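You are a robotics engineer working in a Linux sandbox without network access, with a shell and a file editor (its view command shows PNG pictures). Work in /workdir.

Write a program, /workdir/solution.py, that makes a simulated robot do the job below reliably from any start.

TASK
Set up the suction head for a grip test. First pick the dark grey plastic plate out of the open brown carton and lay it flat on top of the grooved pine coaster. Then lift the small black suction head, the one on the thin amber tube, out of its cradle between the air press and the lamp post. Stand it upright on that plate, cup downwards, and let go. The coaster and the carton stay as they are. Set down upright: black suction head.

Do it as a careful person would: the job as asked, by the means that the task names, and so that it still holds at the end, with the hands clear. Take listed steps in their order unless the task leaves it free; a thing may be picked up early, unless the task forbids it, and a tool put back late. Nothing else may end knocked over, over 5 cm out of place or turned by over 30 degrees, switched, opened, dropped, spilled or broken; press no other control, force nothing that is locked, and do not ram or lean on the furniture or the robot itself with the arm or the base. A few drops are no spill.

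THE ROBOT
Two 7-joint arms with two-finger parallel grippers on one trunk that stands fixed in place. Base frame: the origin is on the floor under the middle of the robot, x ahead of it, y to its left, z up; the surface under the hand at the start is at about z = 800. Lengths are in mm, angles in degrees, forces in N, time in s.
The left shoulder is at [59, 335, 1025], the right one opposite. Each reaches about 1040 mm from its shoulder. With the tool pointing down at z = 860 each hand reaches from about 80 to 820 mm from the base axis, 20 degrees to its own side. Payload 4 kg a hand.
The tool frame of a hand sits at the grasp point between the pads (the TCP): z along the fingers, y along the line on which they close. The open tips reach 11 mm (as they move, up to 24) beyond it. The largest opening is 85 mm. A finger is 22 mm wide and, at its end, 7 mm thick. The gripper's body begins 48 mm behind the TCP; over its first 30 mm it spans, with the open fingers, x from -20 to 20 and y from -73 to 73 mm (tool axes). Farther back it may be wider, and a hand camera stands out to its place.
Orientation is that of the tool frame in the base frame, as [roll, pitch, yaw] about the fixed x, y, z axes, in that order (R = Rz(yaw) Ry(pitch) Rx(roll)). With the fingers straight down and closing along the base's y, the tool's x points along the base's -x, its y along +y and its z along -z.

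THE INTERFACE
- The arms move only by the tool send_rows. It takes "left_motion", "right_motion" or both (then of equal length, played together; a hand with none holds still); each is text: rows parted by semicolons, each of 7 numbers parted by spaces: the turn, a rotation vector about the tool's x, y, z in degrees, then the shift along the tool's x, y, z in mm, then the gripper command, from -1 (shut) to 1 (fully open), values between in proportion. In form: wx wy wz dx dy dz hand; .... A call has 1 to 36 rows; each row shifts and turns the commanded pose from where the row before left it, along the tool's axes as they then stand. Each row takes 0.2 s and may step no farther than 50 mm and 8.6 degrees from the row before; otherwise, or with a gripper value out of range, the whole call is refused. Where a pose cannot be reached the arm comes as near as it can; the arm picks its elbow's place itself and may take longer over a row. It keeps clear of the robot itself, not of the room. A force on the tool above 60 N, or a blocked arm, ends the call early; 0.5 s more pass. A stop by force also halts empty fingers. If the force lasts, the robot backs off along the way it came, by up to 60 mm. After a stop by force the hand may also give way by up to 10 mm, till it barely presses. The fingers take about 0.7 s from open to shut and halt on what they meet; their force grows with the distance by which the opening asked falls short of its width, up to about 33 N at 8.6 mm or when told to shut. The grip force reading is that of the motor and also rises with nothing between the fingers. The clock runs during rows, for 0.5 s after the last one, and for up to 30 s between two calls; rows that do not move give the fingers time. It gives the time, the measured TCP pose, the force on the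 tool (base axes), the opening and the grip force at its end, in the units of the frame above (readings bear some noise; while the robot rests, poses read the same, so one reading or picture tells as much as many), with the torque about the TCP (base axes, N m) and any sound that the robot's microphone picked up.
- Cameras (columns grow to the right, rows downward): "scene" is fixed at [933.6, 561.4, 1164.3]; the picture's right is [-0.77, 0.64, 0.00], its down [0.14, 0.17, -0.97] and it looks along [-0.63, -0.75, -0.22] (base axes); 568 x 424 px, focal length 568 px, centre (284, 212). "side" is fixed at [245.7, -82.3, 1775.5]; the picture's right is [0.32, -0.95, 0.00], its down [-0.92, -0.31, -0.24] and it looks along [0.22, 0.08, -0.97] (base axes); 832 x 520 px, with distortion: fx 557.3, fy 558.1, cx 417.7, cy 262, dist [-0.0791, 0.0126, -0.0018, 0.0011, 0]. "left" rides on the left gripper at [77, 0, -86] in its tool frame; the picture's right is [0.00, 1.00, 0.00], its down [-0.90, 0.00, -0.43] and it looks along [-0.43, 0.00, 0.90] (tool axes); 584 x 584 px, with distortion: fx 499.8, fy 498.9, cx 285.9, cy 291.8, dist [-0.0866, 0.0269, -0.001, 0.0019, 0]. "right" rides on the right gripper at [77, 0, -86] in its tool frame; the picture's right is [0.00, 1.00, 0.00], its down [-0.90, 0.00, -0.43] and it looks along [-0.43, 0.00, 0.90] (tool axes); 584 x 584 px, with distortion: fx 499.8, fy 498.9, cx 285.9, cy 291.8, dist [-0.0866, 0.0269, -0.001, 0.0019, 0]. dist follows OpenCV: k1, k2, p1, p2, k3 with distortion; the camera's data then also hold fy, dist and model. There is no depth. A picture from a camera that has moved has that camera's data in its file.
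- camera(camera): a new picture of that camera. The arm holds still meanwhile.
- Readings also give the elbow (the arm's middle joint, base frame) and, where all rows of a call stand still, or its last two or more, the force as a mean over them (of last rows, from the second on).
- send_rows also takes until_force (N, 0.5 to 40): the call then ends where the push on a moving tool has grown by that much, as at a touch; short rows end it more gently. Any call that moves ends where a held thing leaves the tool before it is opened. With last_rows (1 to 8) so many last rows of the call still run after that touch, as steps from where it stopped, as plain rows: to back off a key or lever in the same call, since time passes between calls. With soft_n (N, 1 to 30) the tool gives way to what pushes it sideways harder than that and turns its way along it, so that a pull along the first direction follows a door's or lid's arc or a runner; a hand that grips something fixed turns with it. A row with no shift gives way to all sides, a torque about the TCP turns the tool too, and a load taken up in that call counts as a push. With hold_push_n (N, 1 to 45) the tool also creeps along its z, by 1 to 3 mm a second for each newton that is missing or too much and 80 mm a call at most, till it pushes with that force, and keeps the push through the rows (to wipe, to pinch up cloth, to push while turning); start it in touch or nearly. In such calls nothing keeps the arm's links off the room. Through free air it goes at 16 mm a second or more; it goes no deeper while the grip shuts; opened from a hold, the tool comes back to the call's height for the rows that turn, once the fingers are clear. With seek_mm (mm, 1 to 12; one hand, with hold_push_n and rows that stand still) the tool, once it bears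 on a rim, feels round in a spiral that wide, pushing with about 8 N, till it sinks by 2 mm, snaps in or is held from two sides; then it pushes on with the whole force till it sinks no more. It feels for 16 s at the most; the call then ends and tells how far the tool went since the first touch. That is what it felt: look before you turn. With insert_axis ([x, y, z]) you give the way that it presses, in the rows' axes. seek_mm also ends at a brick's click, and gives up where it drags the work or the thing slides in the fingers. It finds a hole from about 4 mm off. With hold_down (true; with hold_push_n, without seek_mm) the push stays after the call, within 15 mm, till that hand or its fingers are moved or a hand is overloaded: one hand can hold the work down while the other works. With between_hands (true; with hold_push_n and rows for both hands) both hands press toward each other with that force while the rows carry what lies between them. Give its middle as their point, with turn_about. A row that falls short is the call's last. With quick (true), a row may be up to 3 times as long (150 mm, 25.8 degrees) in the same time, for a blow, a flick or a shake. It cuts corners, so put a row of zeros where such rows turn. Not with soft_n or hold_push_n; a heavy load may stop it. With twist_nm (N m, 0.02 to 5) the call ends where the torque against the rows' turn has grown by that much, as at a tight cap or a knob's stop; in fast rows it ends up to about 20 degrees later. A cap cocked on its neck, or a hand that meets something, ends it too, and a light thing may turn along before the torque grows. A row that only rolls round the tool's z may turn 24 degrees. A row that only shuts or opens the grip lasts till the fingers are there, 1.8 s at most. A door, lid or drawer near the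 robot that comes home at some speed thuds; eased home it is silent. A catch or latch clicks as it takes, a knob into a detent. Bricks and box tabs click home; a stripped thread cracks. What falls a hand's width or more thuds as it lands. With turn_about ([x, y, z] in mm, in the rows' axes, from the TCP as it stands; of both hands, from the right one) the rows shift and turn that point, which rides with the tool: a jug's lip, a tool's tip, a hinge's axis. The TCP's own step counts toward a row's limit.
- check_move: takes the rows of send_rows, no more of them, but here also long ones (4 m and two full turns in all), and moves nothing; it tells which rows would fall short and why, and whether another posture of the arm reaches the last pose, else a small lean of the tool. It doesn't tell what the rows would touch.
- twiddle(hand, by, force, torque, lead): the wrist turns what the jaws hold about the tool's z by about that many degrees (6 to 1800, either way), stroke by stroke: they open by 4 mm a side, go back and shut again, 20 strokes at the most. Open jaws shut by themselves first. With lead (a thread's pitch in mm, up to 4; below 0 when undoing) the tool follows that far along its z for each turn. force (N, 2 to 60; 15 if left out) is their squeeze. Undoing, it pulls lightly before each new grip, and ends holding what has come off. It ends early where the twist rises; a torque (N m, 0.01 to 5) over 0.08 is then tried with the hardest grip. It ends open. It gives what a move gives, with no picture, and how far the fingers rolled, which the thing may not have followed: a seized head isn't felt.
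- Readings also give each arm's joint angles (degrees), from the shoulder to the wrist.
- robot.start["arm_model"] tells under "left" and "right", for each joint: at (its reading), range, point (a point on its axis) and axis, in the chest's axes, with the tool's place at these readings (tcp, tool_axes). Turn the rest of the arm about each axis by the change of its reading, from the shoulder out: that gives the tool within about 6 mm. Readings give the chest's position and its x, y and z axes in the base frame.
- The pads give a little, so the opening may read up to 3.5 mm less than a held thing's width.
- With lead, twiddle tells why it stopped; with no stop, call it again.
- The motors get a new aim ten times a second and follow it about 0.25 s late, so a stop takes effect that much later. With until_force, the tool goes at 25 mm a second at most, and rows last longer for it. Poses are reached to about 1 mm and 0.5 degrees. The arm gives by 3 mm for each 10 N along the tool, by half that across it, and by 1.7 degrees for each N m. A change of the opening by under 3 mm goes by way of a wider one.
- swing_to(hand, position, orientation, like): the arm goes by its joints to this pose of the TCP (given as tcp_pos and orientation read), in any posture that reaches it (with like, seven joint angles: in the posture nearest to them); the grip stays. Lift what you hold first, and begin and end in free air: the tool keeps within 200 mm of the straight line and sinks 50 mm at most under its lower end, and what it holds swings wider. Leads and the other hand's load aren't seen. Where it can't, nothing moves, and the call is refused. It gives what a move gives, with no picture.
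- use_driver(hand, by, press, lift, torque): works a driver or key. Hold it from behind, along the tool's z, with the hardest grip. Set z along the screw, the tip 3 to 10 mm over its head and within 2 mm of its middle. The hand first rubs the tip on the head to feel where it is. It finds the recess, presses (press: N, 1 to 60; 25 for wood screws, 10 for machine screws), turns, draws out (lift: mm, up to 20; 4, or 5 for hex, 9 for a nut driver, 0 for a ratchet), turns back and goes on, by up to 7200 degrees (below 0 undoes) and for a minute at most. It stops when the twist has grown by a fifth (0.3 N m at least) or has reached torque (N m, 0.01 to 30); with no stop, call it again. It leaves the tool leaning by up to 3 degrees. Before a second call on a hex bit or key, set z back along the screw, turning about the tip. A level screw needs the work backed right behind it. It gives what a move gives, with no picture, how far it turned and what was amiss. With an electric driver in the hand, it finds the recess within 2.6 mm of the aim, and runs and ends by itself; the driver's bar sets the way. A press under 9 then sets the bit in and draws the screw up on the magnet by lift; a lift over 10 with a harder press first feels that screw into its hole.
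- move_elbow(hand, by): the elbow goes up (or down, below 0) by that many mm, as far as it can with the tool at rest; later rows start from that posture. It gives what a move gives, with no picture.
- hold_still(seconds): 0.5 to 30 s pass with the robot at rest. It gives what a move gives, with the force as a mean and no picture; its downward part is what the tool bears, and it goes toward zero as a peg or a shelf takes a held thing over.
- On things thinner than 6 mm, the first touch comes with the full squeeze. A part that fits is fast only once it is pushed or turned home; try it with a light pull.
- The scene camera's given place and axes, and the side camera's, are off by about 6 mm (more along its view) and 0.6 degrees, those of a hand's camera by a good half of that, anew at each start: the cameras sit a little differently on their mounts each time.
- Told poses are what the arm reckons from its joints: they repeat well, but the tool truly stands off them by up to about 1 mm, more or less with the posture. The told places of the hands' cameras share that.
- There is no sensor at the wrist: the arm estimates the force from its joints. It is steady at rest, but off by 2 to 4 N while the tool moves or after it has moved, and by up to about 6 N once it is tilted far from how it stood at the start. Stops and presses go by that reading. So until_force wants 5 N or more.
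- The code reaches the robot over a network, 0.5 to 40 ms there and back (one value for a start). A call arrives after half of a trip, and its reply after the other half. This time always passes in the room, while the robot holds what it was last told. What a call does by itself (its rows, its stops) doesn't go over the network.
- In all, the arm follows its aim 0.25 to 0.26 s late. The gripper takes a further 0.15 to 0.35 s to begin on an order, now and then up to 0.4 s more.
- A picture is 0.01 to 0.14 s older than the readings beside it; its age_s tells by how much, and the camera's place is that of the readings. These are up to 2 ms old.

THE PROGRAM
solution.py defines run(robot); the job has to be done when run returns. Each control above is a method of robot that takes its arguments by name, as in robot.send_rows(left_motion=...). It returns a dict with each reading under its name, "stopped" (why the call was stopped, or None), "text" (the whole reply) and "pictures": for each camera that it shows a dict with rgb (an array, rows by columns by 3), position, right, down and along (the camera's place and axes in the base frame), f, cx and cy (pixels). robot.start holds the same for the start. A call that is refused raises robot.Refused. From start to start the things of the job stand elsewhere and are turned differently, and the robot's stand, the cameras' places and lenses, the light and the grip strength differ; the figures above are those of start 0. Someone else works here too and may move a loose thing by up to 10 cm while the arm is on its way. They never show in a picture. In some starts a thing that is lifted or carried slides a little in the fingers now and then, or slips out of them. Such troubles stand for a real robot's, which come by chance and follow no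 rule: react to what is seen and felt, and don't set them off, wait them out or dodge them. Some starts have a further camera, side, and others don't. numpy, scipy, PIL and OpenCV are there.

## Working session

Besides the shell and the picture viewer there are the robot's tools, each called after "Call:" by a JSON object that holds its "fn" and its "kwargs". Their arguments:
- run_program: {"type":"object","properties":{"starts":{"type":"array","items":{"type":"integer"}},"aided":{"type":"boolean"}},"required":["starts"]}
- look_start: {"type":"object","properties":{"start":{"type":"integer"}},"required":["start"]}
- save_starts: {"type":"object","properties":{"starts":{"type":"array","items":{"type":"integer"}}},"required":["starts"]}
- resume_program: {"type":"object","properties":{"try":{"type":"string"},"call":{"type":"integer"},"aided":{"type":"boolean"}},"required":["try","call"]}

Start 0 reads:
clock: 0.0
left_tcp_pos: [495.7, 222.2, 1059.9]
left_orientation: [179.9, 0.1, 179.9]
left_wrist_force: [0.0, 0.0, 0.0]
left_wrist_torque: [0.0, 0.0, 0.0]
left_width: 85.2
left_grip_force: 0.1
left_joint angles: [-15.1, 25.3, -45.5, 79.2, 18.0, 82.7, 150.2]
left_elbow: [228.1, 383.0, 1406.9]
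right_tcp_pos: [405.6, -216.8, 1084.4]
right_orientation: [-180.0, 0.0, 179.9]
right_wrist_force: [0.0, 0.0, 0.0]
right_wrist_torque: [0.0, 0.0, 0.0]
right_width: 85.2
right_grip_force: 0.1
right_joint angles: [-35.9, 20.1, -74.1, 90.0, 19.4, 84.5, 140.8]
right_elbow: [167.0, -418.9, 1422.0]
chest position: [0.1, -0.1, 1024.8]
chest axes: [[1.0, -0.0002, 0.0], [0.0002, 1.0, 0.0], [0.0, 0.0, 1.0]]
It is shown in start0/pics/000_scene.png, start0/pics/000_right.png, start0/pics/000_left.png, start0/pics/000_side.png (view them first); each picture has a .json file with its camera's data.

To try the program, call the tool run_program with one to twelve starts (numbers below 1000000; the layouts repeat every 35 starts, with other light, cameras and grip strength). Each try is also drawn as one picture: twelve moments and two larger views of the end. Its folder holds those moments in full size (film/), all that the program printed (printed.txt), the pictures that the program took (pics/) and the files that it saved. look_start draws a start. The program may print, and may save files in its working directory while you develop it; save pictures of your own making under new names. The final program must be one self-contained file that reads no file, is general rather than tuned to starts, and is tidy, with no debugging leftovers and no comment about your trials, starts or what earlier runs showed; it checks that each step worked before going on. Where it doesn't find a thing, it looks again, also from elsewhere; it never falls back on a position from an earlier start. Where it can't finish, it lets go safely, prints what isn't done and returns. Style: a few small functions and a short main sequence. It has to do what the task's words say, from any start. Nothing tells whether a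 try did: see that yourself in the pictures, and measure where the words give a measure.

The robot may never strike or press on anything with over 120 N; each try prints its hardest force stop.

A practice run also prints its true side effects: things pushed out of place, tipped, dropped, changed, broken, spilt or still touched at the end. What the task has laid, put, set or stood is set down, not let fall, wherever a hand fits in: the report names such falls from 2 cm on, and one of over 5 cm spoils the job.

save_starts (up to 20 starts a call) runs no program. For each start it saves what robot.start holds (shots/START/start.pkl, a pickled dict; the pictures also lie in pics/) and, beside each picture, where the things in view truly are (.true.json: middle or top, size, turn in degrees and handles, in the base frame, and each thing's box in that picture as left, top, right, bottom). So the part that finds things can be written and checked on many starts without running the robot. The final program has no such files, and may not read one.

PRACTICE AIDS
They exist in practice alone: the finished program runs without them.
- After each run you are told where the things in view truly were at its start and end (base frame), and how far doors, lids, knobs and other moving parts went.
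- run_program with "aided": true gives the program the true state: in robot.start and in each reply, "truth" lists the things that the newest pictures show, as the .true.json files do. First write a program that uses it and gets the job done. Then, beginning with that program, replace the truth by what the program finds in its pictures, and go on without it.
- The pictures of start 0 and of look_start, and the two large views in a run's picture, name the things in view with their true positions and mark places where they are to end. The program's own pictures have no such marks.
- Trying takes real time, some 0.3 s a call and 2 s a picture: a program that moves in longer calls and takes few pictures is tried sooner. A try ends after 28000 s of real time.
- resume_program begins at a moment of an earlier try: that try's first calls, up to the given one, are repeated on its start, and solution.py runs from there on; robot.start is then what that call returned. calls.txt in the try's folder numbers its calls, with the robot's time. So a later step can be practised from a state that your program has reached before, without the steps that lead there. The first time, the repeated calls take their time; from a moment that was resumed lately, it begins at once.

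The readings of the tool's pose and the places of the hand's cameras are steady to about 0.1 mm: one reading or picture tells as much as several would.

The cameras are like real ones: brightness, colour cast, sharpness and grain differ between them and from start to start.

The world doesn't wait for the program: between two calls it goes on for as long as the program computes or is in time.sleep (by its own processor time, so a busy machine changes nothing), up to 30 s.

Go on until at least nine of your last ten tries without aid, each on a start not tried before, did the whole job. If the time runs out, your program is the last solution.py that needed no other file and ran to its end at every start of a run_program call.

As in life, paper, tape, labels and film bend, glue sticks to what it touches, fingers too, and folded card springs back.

```bash
cd /workdir; ls -laR . | head -50; cat start0/pics/*.json; nproc; free -g; python3 -c "import cv2,scipy,numpy;print(cv2.__version__,scipy.__version__,numpy.__version__)"
```

```text
.:
total 16
drwxr-xr-x  4 agent agent 4096 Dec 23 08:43 .
drwxr-xr-x 22 root  root  4096 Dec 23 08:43 ..
drwxr-xr-x  2 agent agent 4096 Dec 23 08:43 pics
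drwxr-xr-x  3 agent agent 4096 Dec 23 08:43 start0

./pics:
total 8
drwxr-xr-x 2 agent agent 4096 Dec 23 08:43 .
drwxr-xr-x 4 agent agent 4096 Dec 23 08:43 ..

./start0:
total 12
drwxr-xr-x 3 agent agent 4096 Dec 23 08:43 .
drwxr-xr-x 4 agent agent 4096 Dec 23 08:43 ..
drwxr-xr-x 2 agent agent 4096 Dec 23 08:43 pics

./start0/pics:
total 1828
drwxr-xr-x 2 agent agent   4096 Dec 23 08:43 .
drwxr-xr-x 3 agent agent   4096 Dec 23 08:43 ..
-rw-r--r-- 1 agent agent    269 Jan  1  1970 000_left.json
-rw-r--r-- 1 agent agent 449450 Jan  1  1970 000_left.png
-rw-r--r-- 1 agent agent    274 Jan  1  1970 000_right.json
-rw-r--r-- 1 agent agent 465839 Jan  1  1970 000_right.png
-rw-r--r-- 1 agent agent    195 Jan  1  1970 000_scene.json
-rw-r--r-- 1 agent agent 315464 Jan  1  1970 000_scene.png
-rw-r--r-- 1 agent agent    274 Jan  1  1970 000_side.json
-rw-r--r-- 1 agent agent 607475 Jan  1  1970 000_side.png
{"position": [417.5, 222.7, 1146.5], "right": [0.0035, 1.0, 0.0005], "down": [0.903, -0.0033, 0.4295], "along": [0.4295, -0.001, -0.903], "f": 499.8, "cx": 285.9, "cy": 291.8, "fy": 498.9, "dist": [-0.0866, 0.0269, -0.001, 0.0019, 0], "model": "radial", "age_s": 0.091}{"position": [329.2, -215.9, 1172.2], "right": [0.0019, 1.0, -0.0006], "down": [0.9035, -0.0015, 0.4286], "along": [0.4286, -0.0014, -0.9035], "f": 499.8, "cx": 285.9, "cy": 291.8, "fy": 498.9, "dist": [-0.0866, 0.0269, -0.001, 0.0019, 0], "model": "radial", "age_s": 0.066}{"position": [933.6, 561.4, 1164.3], "right": [-0.7661, 0.6427, 0.0], "down": [0.1434, 0.171, -0.9748], "along": [-0.6265, -0.7468, -0.2231], "f": 568.0, "cx": 284.0, "cy": 212.0, "age_s": 0.092}{"position": [245.7, -82.3, 1775.5], "right": [0.3193, -0.9477, 0.0], "down": [-0.9209, -0.3102, -0.236], "along": [0.2237, 0.0754, -0.9717], "f": 557.3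, "cx": 417.7, "cy": 262.0, "fy": 558.1, "dist": [-0.0791, 0.0126, -0.0018, 0.0011, 0], "model": "radial", "age_s": 0.077}2
               total        used        free      shared  buff/cache   available
Mem:               3           0           3           0           0           3
Swap:              0           0           0
4.12.0 1.16.1 2.3.5
```

View /workdir/start0/pics/000_scene.png

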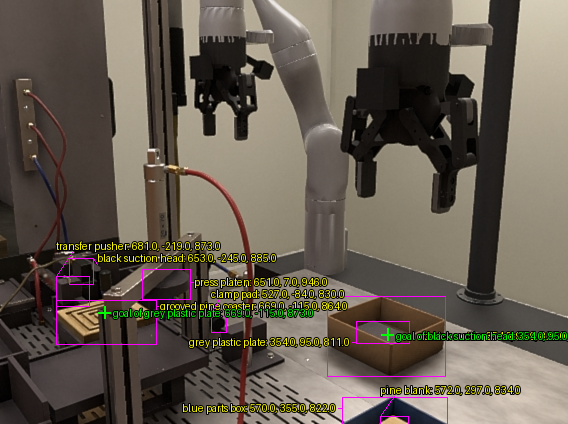

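View /workdir/start0/pics/000_right.png

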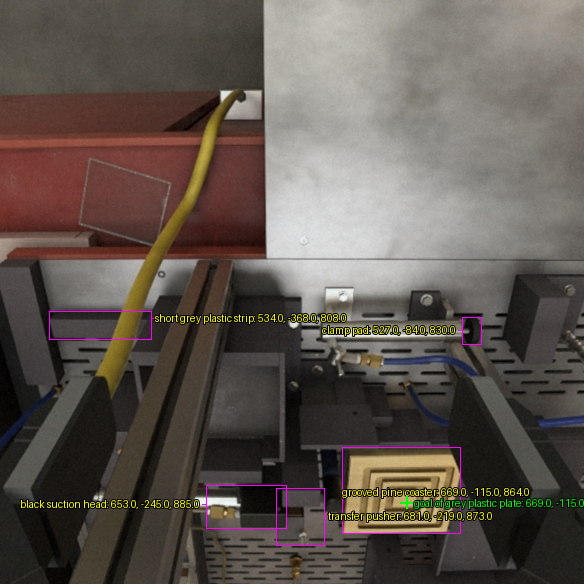

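View /workdir/start0/pics/000_left.png

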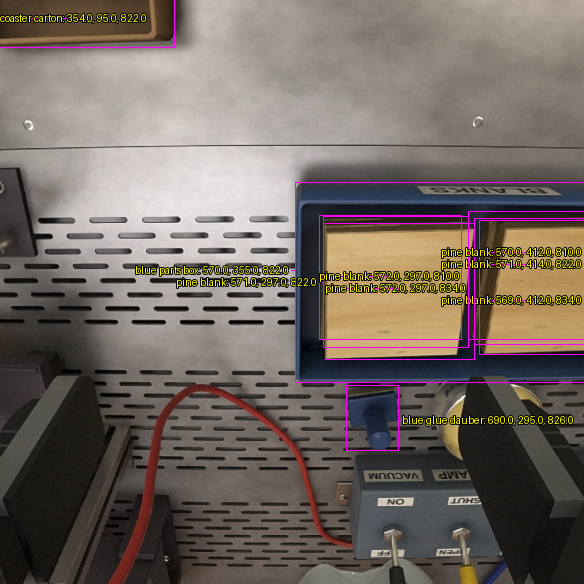

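View /workdir/start0/pics/000_side.png

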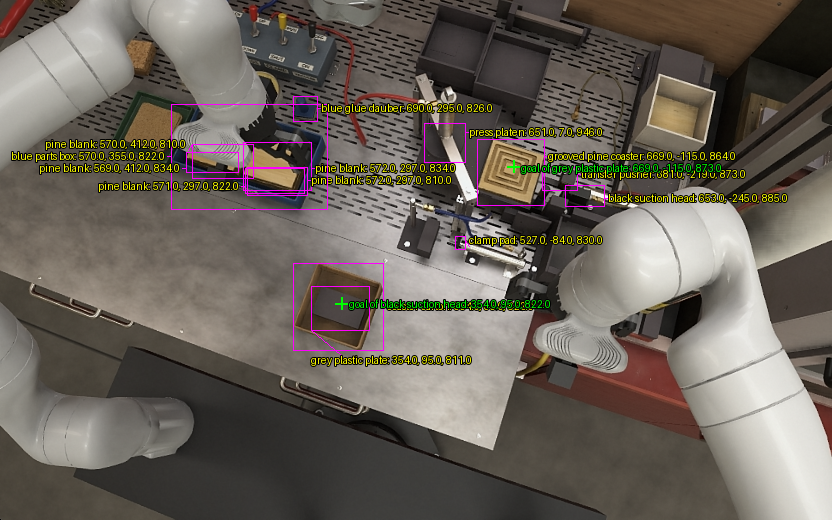

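Call:
{"fn": "save_starts", "kwargs": {"starts": [0,1,2,3,4,5,6,7,8,9,10,11,12,13,14,15,16,17,18,19]}}

```text
shots/0: start.pkl, pics/000_scene.true.json, pics/000_right.true.json, pics/000_left.true.json, pics/000_side.true.json
shots/1: start.pkl, pics/000_scene.true.json, pics/000_right.true.json, pics/000_left.true.json, pics/000_side.true.json
shots/2: start.pkl, pics/000_scene.true.json, pics/000_right.true.json, pics/000_left.true.json, pics/000_side.true.json
shots/3: start.pkl, pics/000_scene.true.json, pics/000_right.true.json, pics/000_left.true.json, pics/000_side.true.json
shots/4: start.pkl, pics/000_scene.true.json, pics/000_right.true.json, pics/000_left.true.json, pics/000_side.true.json
shots/5: start.pkl, pics/000_scene.true.json, pics/000_right.true.json, pics/000_left.true.json, pics/000_side.true.json
shots/6: start.pkl, pics/000_scene.true.json, pics/000_right.true.json, pics/000_left.true.json, pics/000_side.true.json
shots/7: start.pkl, pics/000_scene.true.json, pics/000_right.true.json, pics/000_left.true.json, pics/000_side.true.json
shots/8: start.pkl, pics/000_scene.true.json, pics/000_right.true.json, pics/000_left.true.json, pics/000_side.true.json
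shots/9: start.pkl, pics/000_scene.true.json, pics/000_right.true.json, pics/000_left.true.json, pics/000_side.true.json
shots/10: start.pkl, pics/000_scene.true.json, pics/000_right.true.json, pics/000_left.true.json, pics/000_side.true.json
shots/11: start.pkl, pics/000_scene.true.json, pics/000_right.true.json, pics/000_left.true.json, pics/000_side.true.json
shots/12: start.pkl, pics/000_scene.true.json, pics/000_right.true.json, pics/000_left.true.json, pics/000_side.true.json
shots/13: start.pkl, pics/000_scene.true.json, pics/000_right.true.json, pics/000_left.true.json, pics/000_side.true.json
shots/14: start.pkl, pics/000_scene.true.json, pics/000_right.true.json, pics/000_left.true.json, pics/000_side.true.json
shots/15: start.pkl, pics/000_scene.true.json, pics/000_right.true.json, pics/000_left.true.json, pics/000_side.true.json
shots/16: start.pkl, pics/000_scene.true.json, pics/000_right.true.json, pics/000_left.true.json, pics/000_side.true.json
shots/17: start.pkl, pics/000_scene.true.json, pics/000_right.true.json, pics/000_left.true.json, pics/000_side.true.json
shots/18: start.pkl, pics/000_scene.true.json, pics/000_right.true.json, pics/000_left.true.json, pics/000_side.true.json
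shots/19: start.pkl, pics/000_scene.true.json, pics/000_right.true.json, pics/000_left.true.json, pics/000_side.true.json
```

Call:
{"fn": "save_starts", "kwargs": {"starts": [20,21,22,23,24,25,26,27,28,29,30,31,32,33,34]}}

```text
shots/20: start.pkl, pics/000_scene.true.json, pics/000_right.true.json, pics/000_left.true.json, pics/000_side.true.json
shots/21: start.pkl, pics/000_scene.true.json, pics/000_right.true.json, pics/000_left.true.json, pics/000_side.true.json
shots/22: start.pkl, pics/000_scene.true.json, pics/000_right.true.json, pics/000_left.true.json, pics/000_side.true.json
shots/23: start.pkl, pics/000_scene.true.json, pics/000_right.true.json, pics/000_left.true.json, pics/000_side.true.json
shots/24: start.pkl, pics/000_scene.true.json, pics/000_right.true.json, pics/000_left.true.json, pics/000_side.true.json
shots/25: start.pkl, pics/000_scene.true.json, pics/000_right.true.json, pics/000_left.true.json, pics/000_side.true.json
shots/26: start.pkl, pics/000_scene.true.json, pics/000_right.true.json, pics/000_left.true.json, pics/000_side.true.json
shots/27: start.pkl, pics/000_scene.true.json, pics/000_right.true.json, pics/000_left.true.json, pics/000_side.true.json
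shots/28: start.pkl, pics/000_scene.true.json, pics/000_right.true.json, pics/000_left.true.json, pics/000_side.true.json
shots/29: start.pkl, pics/000_scene.true.json, pics/000_right.true.json, pics/000_left.true.json, pics/000_side.true.json
shots/30: start.pkl, pics/000_scene.true.json, pics/000_right.true.json, pics/000_left.true.json, pics/000_side.true.json
shots/31: start.pkl, pics/000_scene.true.json, pics/000_right.true.json, pics/000_left.true.json, pics/000_side.true.json
shots/32: start.pkl, pics/000_scene.true.json, pics/000_right.true.json, pics/000_left.true.json, pics/000_side.true.json
shots/33: start.pkl, pics/000_scene.true.json, pics/000_right.true.json, pics/000_left.true.json, pics/000_side.true.json
shots/34: start.pkl, pics/000_scene.true.json, pics/000_right.true.json, pics/000_left.true.json, pics/000_side.true.json
```

```bash
cd /workdir; ls -R shots/0; cat shots/0/pics/000_side.true.json; echo; python3 -c "
import pickle
s=pickle.load(open('shots/0/start.pkl','rb'))
for k,v in s.items():
    if k=='pictures':
        for c,p in v.items(): print(c,{a:(b if a!='rgb' else b.shape) for a,b in p.items()})
    else: print(k,repr(v))
"
```

```text
shots/0:
pics
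start.pkl

shots/0/pics:
000_left.json
000_left.png
000_left.true.json
000_right.json
000_right.png
000_right.true.json
000_scene.json
000_scene.png
000_scene.true.json
000_side.json
000_side.png
000_side.true.json
{"time_s": 0.0, "things": [{"name": "grey plastic plate", "centre": [354.0, 95.0, 811.0], "size": [87.0, 51.0, 15.0], "yaw": -90.0, "tilt": 0, "foot_top_z": [804.0, 819.0], "box": [311, 286, 369, 330]}, {"name": "grooved pine coaster", "centre": [669.0, -115.0, 864.0], "size": [95.0, 95.0, 12.0], "yaw": -90.0, "tilt": 0, "foot_top_z": [858.0, 870.0], "box": [477, 139, 544, 205]}, {"name": "black suction head", "centre": [653.0, -245.0, 885.0], "size": [62.0, 17.0, 46.0], "yaw": -90.0, "tilt": 0, "foot_top_z": [862.0, 908.0], "box": [565, 185, 604, 206]}, {"name": "pine blank", "centre": [572.0, 297.0, 834.0], "size": [95.0, 95.0, 12.0], "yaw": -88.0, "tilt": 0, "foot_top_z": [828.0, 840.0], "box": [243, 142, 311, 190]}, {"name": "pine blank", "centre": [571.0, 297.0, 822.0], "size": [95.0, 95.0, 12.0], "yaw": -88.0, "tilt": 0, "foot_top_z": [816.0, 828.0], "box": [245, 168, 304, 193]}, {"name": "pine blank", "centre": [572.0, 297.0, 810.0], "size": [95.0, 95.0, 12.0], "yaw": -90.0, "tilt": 0, "foot_top_z": [804.0, 816.0], "box": [247, 167, 307, 195]}, {"name": "press platen", "centre": [651.0, 7.0, 946.0], "moves": "slides", "axis": [0.0, 0.0, -1.0], "now": -0.0, "shut_open": [0.0, 70.0], "box": [424, 123, 465, 162]}, {"name": "blue parts box", "centre": [570.0, 355.0, 822.0], "size": [250.0, 135.0, 45.0], "yaw": -90.0, "tilt": 0, "foot_top_z": [800.0, 845.0], "box": [171, 104, 327, 209]}, {"name": "pine blank", "centre": [569.0, 412.0, 834.0], "size": [95.0, 95.0, 12.0], "yaw": -89.0, "tilt": 0, "foot_top_z": [828.0, 840.0], "box": [186, 152, 238, 172]}, {"name":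 "coaster carton", "centre": [354.0, 95.0, 822.0], "size": [118.0, 118.0, 45.0], "yaw": -90.0, "tilt": 0, "foot_top_z": [800.0, 845.0], "box": [293, 263, 383, 350]}, {"name": "clamp pad", "centre": [527.0, -84.0, 830.0], "moves": "slides", "axis": [0.0, 1.0, 0.0], "now": -0.0, "shut_open": [0.0, 30.0], "box": [455, 236, 465, 249]}, {"name": "pine blank", "centre": [571.0, 414.0, 822.0], "size": [95.0, 95.0, 12.0], "yaw": -91.0, "tilt": 0, "foot_top_z": [816.0, 828.0]}, {"name": "blue glue dauber", "centre": [690.0, 295.0, 826.0], "size": [40.0, 30.0, 52.0], "yaw": -80.0, "tilt": 0, "foot_top_z": [800.0, 852.0], "box": [293, 96, 317, 121]}, {"name": "pine blank", "centre": [570.0, 412.0, 810.0], "size": [95.0, 95.0, 12.0], "yaw": -88.0, "tilt": 0, "foot_top_z": [804.0, 816.0], "box": [192, 144, 253, 178]}, {"name": "short grey plastic strip", "centre": [534.0, -368.0, 808.0], "size": [86.0, 18.0, 16.0], "yaw": -90.0, "tilt": 0, "foot_top_z": [800.0, 816.0]}, {"name": "transfer pusher", "centre": [681.0, -219.0, 873.0], "moves": "slides", "axis": [0.0, 1.0, 0.0], "now": -0.0, "shut_open": [0.0, 122.0], "box": [542, 167, 577, 190]}]}
stopped None
text 'clock: 0.0\nleft_tcp_pos: [495.7, 222.2, 1059.9]\nleft_orientation: [179.9, 0.1, 179.9]\nleft_wrist_force: [0.0, 0.0, 0.0]\nleft_wrist_torque: [0.0, 0.0, 0.0]\nleft_width: 85.2\nleft_grip_force: 0.1\nleft_joint angles: [-15.1, 25.3, -45.5, 79.2, 18.0, 82.7, 150.2]\nleft_elbow: [228.1, 383.0, 1406.9]\nright_tcp_pos: [405.6, -216.8, 1084.4]\nright_orientation: [-180.0, 0.0, 179.9]\nright_wrist_force: [0.0, 0.0, 0.0]\nright_wrist_torque: [0.0, 0.0, 0.0]\nright_width: 85.2\nright_grip_force: 0.1\nright_joint angles: [-35.9, 20.1, -74.1, 90.0, 19.4, 84.5, 140.8]\nright_elbow: [167.0, -418.9, 1422.0]\nchest position: [0.1, -0.1, 1024.8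]\nchest axes: [[1.0, -0.0002, 0.0], [0.0002, 1.0, 0.0], [0.0, 0.0, 1.0]]'
clock 0.0
left_tcp_pos [495.7, 222.2, 1059.9]
left_orientation [179.9, 0.1, 179.9]
left_wrist_force [0.0, 0.0, 0.0]
left_wrist_torque [0.0, 0.0, 0.0]
left_width 85.2
left_grip_force 0.1
left_joint angles [-15.1, 25.3, -45.5, 79.2, 18.0, 82.7, 150.2]
left_elbow [228.1, 383.0, 1406.9]
right_tcp_pos [405.6, -216.8, 1084.4]
right_orientation [-180.0, 0.0, 179.9]
right_wrist_force [0.0, 0.0, 0.0]
right_wrist_torque [0.0, 0.0, 0.0]
right_width 85.2
right_grip_force 0.1
right_joint angles [-35.9, 20.1, -74.1, 90.0, 19.4, 84.5, 140.8]
right_elbow [167.0, -418.9, 1422.0]
chest position [0.1, -0.1, 1024.8]
chest axes [[1.0, -0.0002, 0.0], [0.0002, 1.0, 0.0], [0.0, 0.0, 1.0]]
scene {'position': array([ 933.6,  561.4, 1164.3]), 'right': array([-0.7661,  0.6427,  0.    ]), 'down': array([ 0.1434,  0.171 , -0.9748]), 'along': array([-0.6265, -0.7468, -0.2231]), 'f': 568.0, 'cx': 284.0, 'cy': 212.0, 'age_s': 0.092, 'rgb': (424, 568, 3)}
right {'position': array([ 329.2, -215.9, 1172.2]), 'right': array([ 1.9e-03,  1.0e+00, -6.0e-04]), 'down': array([ 0.9035, -0.0015,  0.4286]), 'along': array([ 0.4286, -0.0014, -0.9035]), 'f': 499.8, 'cx': 285.9, 'cy': 291.8, 'fy': 498.9, 'dist': array([-0.0866,  0.0269, -0.001 ,  0.0019,  0.    ]), 'model': 'radial', 'age_s': 0.066, 'rgb': (584, 584, 3)}
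left {'position': array([ 417.5,  222.7, 1146.5]), 'right': array([3.5e-03, 1.0e+00, 5.0e-04]), 'down': array([ 0.903 , -0.0033,  0.4295]), 'along': array([ 0.4295, -0.001 , -0.903 ]), 'f': 499.8, 'cx': 285.9, 'cy': 291.8, 'fy': 498.9, 'dist': array([-0.0866,  0.0269, -0.001 ,  0.0019,  0.    ]), 'model': 'radial', 'age_s': 0.091, 'rgb': (584, 584, 3)}
side {'position': array([ 245.7,  -82.3, 1775.5]), 'right': array([ 0.3193, -0.9477,  0.    ]), 'down': array([-0.9209, -0.3102, -0.236 ]), 'along': array([ 0.2237,  0.0754, -0.9717]), 'f': 557.3, 'cx': 417.7, 'cy': 262.0, 'fy': 558.1, 'dist': array([-0.0791,  0.0126, -0.0018,  0.0011,  0.    ]), 'model': 'radial', 'age_s': 0.077, 'rgb': (520, 832, 3)}
arm_model {'left': {'at': [-15.1, 25.35, -45.53, 79.25, 18.03, 82.75, 150.25], 'range': [[-175.0, 175.0], [-126.0, 126.0], [-175.0, 175.0], [2.0, 145.0], [-175.0, 175.0], [-117.0, 117.0], [-175.0, 175.0]], 'point': [[60.0, 330.0, -128.4], [58.6, 335.2, 0.0], [143.9, 364.8, 190.1], [228.0, 382.9, 382.2], [404.5, 274.5, 357.9], [495.6, 222.1, 344.6], [495.7, 222.1, 177.1]], 'axis': [[0.0, 0.0, -1.0], [-0.2606, 0.9655, 0.0], [0.4133, 0.1115, 0.9037], [0.4402, 0.8444, -0.3055], [0.8603, -0.494, -0.126], [0.4982, 0.8671, 0.0016], [0.001, 0.0012, -1.0]], 'slides': [False, False, False, False, False, False, False], 'tcp': [495.8, 222.3, 35.1], 'tool_axes': [[-1.0, 0.0022, -0.001], [0.0022, 1.0, 0.0012], [0.001, 0.0012, -1.0]]}, 'right': {'at': [-35.87, 20.09, -74.08, 90.04, 19.38, 84.53, 140.81], 'range': [[-175.0, 175.0], [-126.0, 126.0], [-175.0, 175.0], [2.0, 145.0], [-175.0, 175.0], [-117.0, 117.0], [-175.0, 175.0]], 'point': [[60.0, -330.0, -128.4], [56.9, -334.4, 0.0], [111.7, -381.9, 197.6], [166.6, -419.4, 397.3], [323.9, -283.6, 379.6], [405.5, -216.9, 369.5], [405.5, -216.8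, 202.1]], 'axis': [[0.0, 0.0, 1.0], [0.586, 0.8103, 0.0], [-0.2784, 0.2013, -0.9392], [-0.5711, 0.7515, 0.3303], [-0.7721, -0.6284, 0.0949], [-0.6313, 0.7756, 0.0001], [-0.0002, -0.0003, 1.0]], 'slides': [False, False, False, False, False, False, False], 'tcp': [405.5, -216.7, 60.0], 'tool_axes': [[-1.0, 0.0008, -0.0002], [0.0008, 1.0, 0.0003], [0.0002, 0.0003, -1.0]]}}
```

```bash
cd /workdir; cat > tab.py <<'E'
import json,glob,pickle
for s in range(35):
    T={}
    seen={}
    for f in glob.glob(f'shots/{s}/pics/*.true.json'):
        for t in json.load(open(f))['things']:
            T[t['name']]=t
            seen.setdefault(t['name'],[]).append(f.split('_')[-1][:2])
    st=pickle.load(open(f'shots/{s}/start.pkl','rb'))
    o=f'{s:2d} '
    for n in ['grey plastic plate','coaster carton','grooved pine coaster','black suction head']:
        t=T.get(n)
        o+= (f"{[int(x) for x in t['centre']]} {[int(x) for x in t['size']]} {t['yaw']:.0f} | " if t else 'none | ')
    print(o, list(st['pictures']))
    print('     ',st['left_tcp_pos'],st['left_orientation'],st['right_tcp_pos'],st['right_orientation'],st['chest position'], st['chest axes'][0])
names=set()
for f in glob.glob(f'shots/*/pics/*.true.json'):
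    for t in json.load(open(f))['things']: names.add(t['name'])
print(names)
E
python3 tab.py
```

```text
 0 [354, 95, 811] [87, 51, 15] -90 | [354, 95, 822] [118, 118, 45] -90 | [669, -115, 864] [95, 95, 12] -90 | [653, -245, 885] [62, 17, 46] -90 |  ['scene', 'right', 'left', 'side']
      [495.7, 222.2, 1059.9] [179.9, 0.1, 179.9] [405.6, -216.8, 1084.4] [-180.0, 0.0, 179.9] [0.1, -0.1, 1024.8] [1.0, -0.0002, 0.0]
 1 [411, 145, 811] [87, 51, 15] -90 | [411, 145, 822] [118, 118, 45] -90 | [719, -65, 864] [95, 95, 12] -90 | [703, -195, 885] [62, 17, 46] -90 |  ['scene', 'right', 'left', 'side']
      [427.4, 170.0, 1147.7] [-180.0, 0.0, 180.0] [435.7, -146.8, 1049.2] [180.0, 0.0, -180.0] [-0.1, -0.1, 1024.8] [1.0, -0.0002, 0.0]
 2 [357, 95, 811] [87, 51, 15] -90 | [357, 95, 822] [118, 118, 45] -90 | [669, -115, 864] [95, 95, 12] -90 | [653, -245, 885] [62, 17, 46] -90 |  ['scene', 'right', 'left', 'side']
      [423.1, 178.6, 1077.5] [180.0, 0.0, 179.9] [402.0, -223.5, 1090.4] [-180.0, 0.1, -180.0] [-0.1, -0.1, 1024.7] [1.0, -0.0002, 0.0]
 3 [356, 145, 811] [87, 51, 15] -90 | [356, 145, 822] [118, 118, 45] -90 | [669, -65, 864] [95, 95, 12] -90 | [653, -195, 885] [62, 17, 46] -90 |  ['scene', 'right', 'left', 'side']
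      [425.4, 175.8, 1127.0] [179.9, -0.1, -180.0] [345.7, -148.9, 1091.5] [179.9, 0.0, 180.0] [0.1, -0.0, 1024.8] [1.0, -0.0002, 0.0]
 4 [361, 45, 811] [87, 51, 15] -90 | [361, 45, 822] [118, 118, 45] -90 | [669, -165, 864] [95, 95, 12] -90 | [653, -295, 885] [62, 17, 46] -90 |  ['scene', 'right', 'left', 'side']
      [450.1, 94.6, 1109.0] [-180.0, 0.0, 180.0] [376.9, -264.0, 1089.7] [179.8, 0.1, 179.9] [0.1, -0.1, 1024.9] [1.0, -0.0002, 0.0]
 5 [357, 145, 811] [87, 51, 15] -90 | [357, 145, 822] [118, 118, 45] -90 | [669, -65, 864] [95, 95, 12] -90 | [653, -195, 885] [62, 17, 46] -90 |  ['scene', 'right', 'left', 'side']
      [416.4, 195.5, 1130.4] [-180.0, 0.0, 180.0] [351.1, -135.3, 1154.8] [-179.9, 0.0, -180.0] [0.1, -0.1, 1024.7] [1.0, -0.0002, 0.0]
 6 [360, 45, 811] [87, 51, 15] -90 | [360, 45, 822] [118, 118, 45] -90 | [669, -165, 864] [95, 95, 12] -90 | [653, -295, 885] [62, 17, 46] -90 |  ['scene', 'right', 'left', 'side']
      [451.1, 88.3, 1073.2] [-180.0, 0.0, 180.0] [386.5, -248.7, 1146.9] [179.9, 0.0, 180.0] [-0.1, -0.0, 1024.7] [1.0, -0.0002, 0.0]
 7 [363, 95, 811] [87, 51, 15] -90 | [363, 95, 822] [118, 118, 45] -90 | [669, -115, 864] [95, 95, 12] -90 | [653, -245, 885] [62, 17, 46] -90 |  ['scene', 'right', 'left', 'side']
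      [436.8, 144.2, 1083.3] [180.0, 0.0, 180.0] [428.8, -165.9, 1065.9] [-180.0, 0.0, 180.0] [0.0, -0.1, 1025.1] [1.0, -0.0002, 0.0]
 8 [355, 95, 811] [87, 51, 15] -90 | [355, 95, 822] [118, 118, 45] -90 | [669, -115, 864] [95, 95, 12] -90 | [653, -245, 885] [62, 17, 46] -90 |  ['scene', 'right', 'left', 'side']
      [430.4, 163.4, 1148.7] [-180.0, 0.3, -179.9] [424.4, -176.8, 1092.4] [-180.0, 0.0, -180.0] [0.1, -0.1, 1025.0] [1.0, -0.0002, 0.0]
 9 [365, 95, 811] [87, 51, 15] -90 | [365, 95, 822] [118, 118, 45] -90 | [669, -115, 864] [95, 95, 12] -90 | [653, -245, 885] [62, 17, 46] -90 |  ['scene', 'right', 'left', 'side']
      [421.9, 181.1, 1144.5] [179.8, 0.2, 179.7] [427.1, -170.5, 1123.5] [-180.0, 0.0, 180.0] [0.1, 0.0, 1024.8] [1.0, -0.0002, 0.0]
10 [416, 45, 811] [87, 51, 15] -90 | [416, 45, 822] [118, 118, 45] -90 | [719, -165, 864] [95, 95, 12] -90 | [703, -295, 885] [62, 17, 46] -90 |  ['scene', 'right', 'left', 'side']
      [450.1, 91.6, 1129.8] [-179.9, 0.0, 180.0] [406.3, -214.8, 1142.4] [180.0, 0.0, 180.0] [0.2, -0.1, 1024.7] [1.0, -0.0002, 0.0]
11 [404, 95, 811] [87, 51, 15] -90 | [404, 95, 822] [118, 118, 45] -90 | [719, -115, 864] [95, 95, 12] -90 | [703, -245, 885] [62, 17, 46] -90 |  ['scene', 'right', 'left', 'side']
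      [430.9, 159.7, 1143.9] [180.0, 0.0, 179.9] [426.1, -171.9, 1151.4] [-179.9, 0.0, -179.9] [-0.1, 0.0, 1024.9] [1.0, -0.0002, 0.0]
12 [349, 45, 811] [87, 51, 15] -90 | [349, 45, 822] [118, 118, 45] -90 | [669, -165, 864] [95, 95, 12] -90 | [653, -295, 885] [62, 17, 46] -90 |  ['scene', 'right', 'left', 'side']
      [439.2, 137.0, 1096.9] [-180.0, 0.0, -180.0] [405.0, -217.9, 1047.3] [180.0, 0.0, 180.0] [0.1, 0.3, 1024.8] [1.0, -0.0002, 0.0]
13 [414, 45, 811] [87, 51, 15] -90 | [414, 45, 822] [118, 118, 45] -90 | [719, -165, 864] [95, 95, 12] -90 | [703, -295, 885] [62, 17, 46] -90 |  ['scene', 'right', 'left', 'side']
      [438.5, 135.9, 1063.0] [180.0, -0.1, 179.9] [412.2, -203.4, 1144.2] [180.0, 0.0, -180.0] [0.3, 0.1, 1024.7] [1.0, -0.0002, 0.0]
14 [356, 45, 811] [87, 51, 15] -90 | [356, 45, 822] [118, 118, 45] -90 | [669, -165, 864] [95, 95, 12] -90 | [653, -295, 885] [62, 17, 46] -90 |  ['scene', 'right', 'left', 'side']
      [433.6, 152.3, 1059.4] [-180.0, 0.0, 179.9] [405.3, -216.9, 1088.3] [179.9, 0.0, 180.0] [-0.1, 0.0, 1024.9] [1.0, -0.0002, 0.0]
15 [356, 95, 811] [87, 51, 15] -90 | [356, 95, 822] [118, 118, 45] -90 | [669, -115, 864] [95, 95, 12] -90 | [653, -245, 885] [62, 17, 46] -90 |  ['scene', 'right', 'left', 'side']
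      [431.0, 160.3, 1070.4] [180.0, 0.0, 180.0] [417.3, -192.8, 1125.6] [179.9, 0.0, 179.9] [-0.2, -0.1, 1024.7] [1.0, -0.0002, 0.0]
16 [363, 95, 811] [87, 51, 15] -90 | [363, 95, 822] [118, 118, 45] -90 | [669, -115, 864] [95, 95, 12] -90 | [653, -245, 885] [62, 17, 46] -90 |  ['scene', 'right', 'left', 'side']
      [431.1, 159.9, 1089.7] [-180.0, 0.0, -180.0] [431.0, -160.6, 1122.4] [-180.0, 0.0, -180.0] [-0.2, 0.1, 1024.8] [1.0, -0.0002, 0.0]
17 [362, 95, 811] [87, 51, 15] -90 | [362, 95, 822] [118, 118, 45] -90 | [669, -115, 864] [95, 95, 12] -90 | [653, -245, 885] [62, 17, 46] -90 |  ['scene', 'right', 'left', 'side']
      [411.6, 204.7, 1109.3] [180.0, 0.0, 179.9] [425.1, -175.2, 1069.3] [-180.0, 0.0, 179.9] [0.0, 0.2, 1025.0] [1.0, -0.0002, 0.0]
18 [408, 95, 811] [87, 51, 15] -90 | [408, 95, 822] [118, 118, 45] -90 | [719, -114, 864] [95, 95, 12] -90 | [703, -245, 885] [62, 17, 46] -90 |  ['scene', 'right', 'left', 'side']
      [420.4, 184.2, 1113.4] [-180.0, 0.0, 180.0] [428.1, -167.9, 1101.6] [180.0, 0.0, -180.0] [0.1, -0.0, 1024.8] [1.0, 0.0, 0.0]
19 [408, 145, 811] [87, 51, 15] -90 | [408, 145, 822] [118, 118, 45] -90 | [719, -65, 864] [95, 95, 12] -90 | [703, -195, 885] [62, 17, 46] -90 |  ['scene', 'right', 'left', 'side']
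      [482.0, 251.0, 1068.5] [179.9, 0.0, -180.0] [421.6, -182.6, 1129.1] [180.0, 0.0, -180.0] [-0.0, 0.0, 1024.9] [1.0, -0.0002, 0.0]
20 [360, 95, 811] [87, 51, 15] -90 | [360, 95, 822] [118, 118, 45] -90 | [669, -115, 864] [95, 95, 12] -90 | [653, -245, 885] [62, 17, 46] -90 |  ['scene', 'right', 'left', 'side']
      [413.5, 201.9, 1154.1] [180.0, 0.1, 180.0] [348.4, -139.5, 1155.1] [-179.9, -0.1, 180.0] [0.0, 0.0, 1024.8] [1.0, -0.0002, 0.0]
21 [364, 45, 811] [87, 51, 15] -90 | [364, 45, 822] [118, 118, 45] -90 | [669, -165, 864] [95, 95, 12] -90 | [653, -295, 885] [62, 17, 46] -90 |  ['scene', 'right', 'left', 'side']
      [362.6, 99.4, 1148.7] [-180.0, 0.0, -180.0] [380.0, -259.0, 1123.0] [180.0, 0.0, -179.9] [-0.1, 0.1, 1024.7] [1.0, -0.0002, 0.0]
22 [366, 95, 811] [87, 51, 15] -90 | [366, 95, 822] [118, 118, 45] -90 | [669, -115, 864] [95, 95, 12] -90 | [653, -245, 885] [62, 17, 46] -90 |  ['scene', 'right', 'left', 'side']
      [441.2, 127.3, 1080.8] [180.0, -0.1, -180.0] [415.4, -197.5, 1085.0] [-180.0, 0.0, 179.9] [0.1, 0.1, 1024.7] [1.0, -0.0002, 0.0]
23 [349, 45, 811] [87, 51, 15] -90 | [349, 45, 822] [118, 118, 45] -90 | [669, -165, 864] [95, 95, 12] -90 | [653, -295, 885] [62, 17, 46] -90 |  ['scene', 'right', 'left', 'side']
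      [450.8, 88.3, 1099.9] [-179.9, 0.0, 179.8] [400.2, -226.5, 1147.3] [-180.0, 0.0, -180.0] [0.0, -0.0, 1024.7] [1.0, -0.0002, 0.0]
24 [414, 45, 811] [87, 51, 15] -90 | [414, 45, 822] [118, 118, 45] -90 | [719, -165, 864] [95, 95, 12] -90 | [703, -295, 885] [62, 17, 46] -90 |  ['scene', 'right', 'left', 'side']
      [365.2, 89.9, 1152.9] [180.0, 0.0, 180.0] [409.6, -207.9, 1131.2] [179.9, 0.0, 179.9] [0.1, 0.0, 1024.7] [1.0, -0.0002, 0.0]
25 [356, 45, 811] [87, 51, 15] -90 | [356, 45, 822] [118, 118, 45] -90 | [669, -165, 864] [95, 95, 12] -90 | [653, -295, 885] [62, 17, 46] -90 |  ['scene', 'right', 'left', 'side']
      [437.2, 142.7, 1095.2] [180.0, 0.0, -180.0] [386.8, -249.9, 1118.8] [179.9, 0.2, 179.9] [0.2, 0.0, 1024.9] [1.0, -0.0002, 0.0]
26 [356, 95, 811] [87, 51, 15] -90 | [356, 95, 822] [118, 118, 45] -90 | [669, -114, 864] [95, 95, 12] -90 | [653, -245, 885] [62, 17, 46] -90 |  ['scene', 'right', 'left', 'side']
      [412.5, 203.3, 1077.4] [-180.0, 0.1, -179.9] [413.5, -200.6, 1073.9] [180.0, 0.1, 179.9] [0.2, -0.0, 1024.7] [1.0, 0.0, 0.0]
27 [363, 95, 811] [87, 51, 15] -90 | [363, 95, 822] [118, 118, 45] -90 | [669, -115, 864] [95, 95, 12] -90 | [653, -245, 885] [62, 17, 46] -90 |  ['scene', 'right', 'left', 'side']
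      [410.0, 208.4, 1126.6] [180.0, 0.0, 179.9] [428.6, -166.3, 1135.4] [-180.0, 0.0, -180.0] [0.1, 0.1, 1024.6] [1.0, -0.0002, 0.0]
28 [362, 95, 811] [87, 51, 15] -90 | [362, 95, 822] [118, 118, 45] -90 | [669, -114, 864] [95, 95, 12] -90 | [653, -245, 885] [62, 17, 46] -90 |  ['scene', 'right', 'left', 'side']
      [418.4, 191.8, 1081.6] [180.0, 0.1, -179.9] [417.3, -193.3, 1093.9] [-180.0, 0.0, 180.0] [0.1, 0.0, 1024.8] [1.0, 0.0, 0.0]
29 [408, 95, 811] [87, 51, 15] -90 | [408, 95, 822] [118, 118, 45] -90 | [719, -115, 864] [95, 95, 12] -90 | [703, -245, 885] [62, 17, 46] -90 |  ['scene', 'right', 'left', 'side']
      [417.1, 194.1, 1075.0] [-179.9, 0.1, -180.0] [436.8, -145.6, 1065.5] [180.0, 0.2, -179.9] [-0.1, -0.1, 1024.6] [1.0, -0.0002, 0.0]
30 [408, 145, 811] [87, 51, 15] -90 | [408, 145, 822] [118, 118, 45] -90 | [719, -65, 864] [95, 95, 12] -90 | [703, -195, 885] [62, 17, 46] -90 |  ['scene', 'right', 'left', 'side']
      [418.2, 192.0, 1147.7] [-180.0, 0.0, 180.0] [442.1, -125.2, 1136.8] [179.9, -0.1, 180.0] [0.1, -0.1, 1024.9] [1.0, -0.0002, 0.0]
31 [360, 95, 811] [87, 51, 15] -90 | [360, 95, 822] [118, 118, 45] -90 | [669, -115, 864] [95, 95, 12] -90 | [653, -245, 885] [62, 17, 46] -90 |  ['scene', 'right', 'left', 'side']
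      [409.9, 207.8, 1154.1] [-180.0, 0.0, 180.0] [402.1, -222.8, 1081.7] [179.9, 0.0, 180.0] [-0.1, -0.0, 1024.8] [1.0, -0.0002, 0.0]
32 [364, 45, 811] [87, 51, 15] -90 | [364, 45, 822] [118, 118, 45] -90 | [669, -165, 864] [95, 95, 12] -90 | [653, -295, 885] [62, 17, 46] -90 |  ['scene', 'right', 'left', 'side']
      [361.7, 102.1, 1152.7] [-180.0, 0.0, 179.9] [385.6, -250.9, 1149.0] [179.9, 0.1, 179.9] [0.0, 0.0, 1024.8] [1.0, -0.0002, 0.0]
33 [366, 95, 811] [87, 51, 15] -90 | [366, 95, 822] [118, 118, 45] -90 | [669, -114, 864] [95, 95, 12] -90 | [653, -245, 885] [62, 17, 46] -90 |  ['scene', 'right', 'left', 'side']
      [411.1, 206.6, 1098.6] [180.0, 0.1, 180.0] [400.6, -225.7, 1104.5] [180.0, 0.0, 180.0] [0.1, 0.1, 1024.7] [1.0, 0.0, 0.0]
34 [366, 95, 811] [87, 51, 15] -90 | [366, 95, 822] [118, 118, 45] -90 | [669, -115, 864] [95, 95, 12] -90 | [653, -245, 885] [62, 17, 46] -90 |  ['scene', 'right', 'left', 'side']
      [488.2, 239.1, 1063.9] [-180.0, 0.0, -180.0] [428.8, -164.5, 1062.1] [179.9, -0.1, 179.9] [-0.0, 0.1, 1024.8] [1.0, -0.0002, 0.0]
{'clear acrylic offcut', 'clamp pad', 'work lamp button', 'fittings drawer', 'transfer pusher', 'long grey plastic bar', 'short grey plastic strip', 'blue glue dauber', 'blue parts box', 'grey plastic plate', 'pine blank', 'black suction head', 'coaster carton', 'grooved pine coaster', 'press platen', 'cork scrap'}
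```

```bash
cd /workdir; mkdir -p v; cat > mont.py <<'E'
import sys,cv2,numpy as np
def mont(files,out,cols=3,scale=1.0,crop=None):
    ims=[]
    for f in files:
        im=cv2.imread(f) if isinstance(f,str) else f
        if crop: im=im[crop[1]:crop[3],crop[0]:crop[2]]
        ims.append(cv2.resize(im,None,fx=scale,fy=scale,interpolation=cv2.INTER_CUBIC if scale>1 else cv2.INTER_AREA))
    h=max(i.shape[0] for i in ims);w=max(i.shape[1] for i in ims)
    rows=(len(ims)+cols-1)//cols
    M=np.zeros((rows*h,cols*w,3),np.uint8)
    for k,i in enumerate(ims):
        M[k//cols*h:k//cols*h+i.shape[0],k%cols*w:k%cols*w+i.shape[1]]=i
    cv2.imwrite(out,M)
E
python3 -c "
from mont import *
mont([f'shots/{s}/pics/000_scene.png' for s in range(9)],'v/a.png')
mont([f'shots/{s}/pics/000_right.png' for s in range(1,7)],'v/b.png')
mont([f'shots/{s}/pics/000_side.png' for s in range(0,4)],'v/c.png',2)
"
```

```text
(no output)
```

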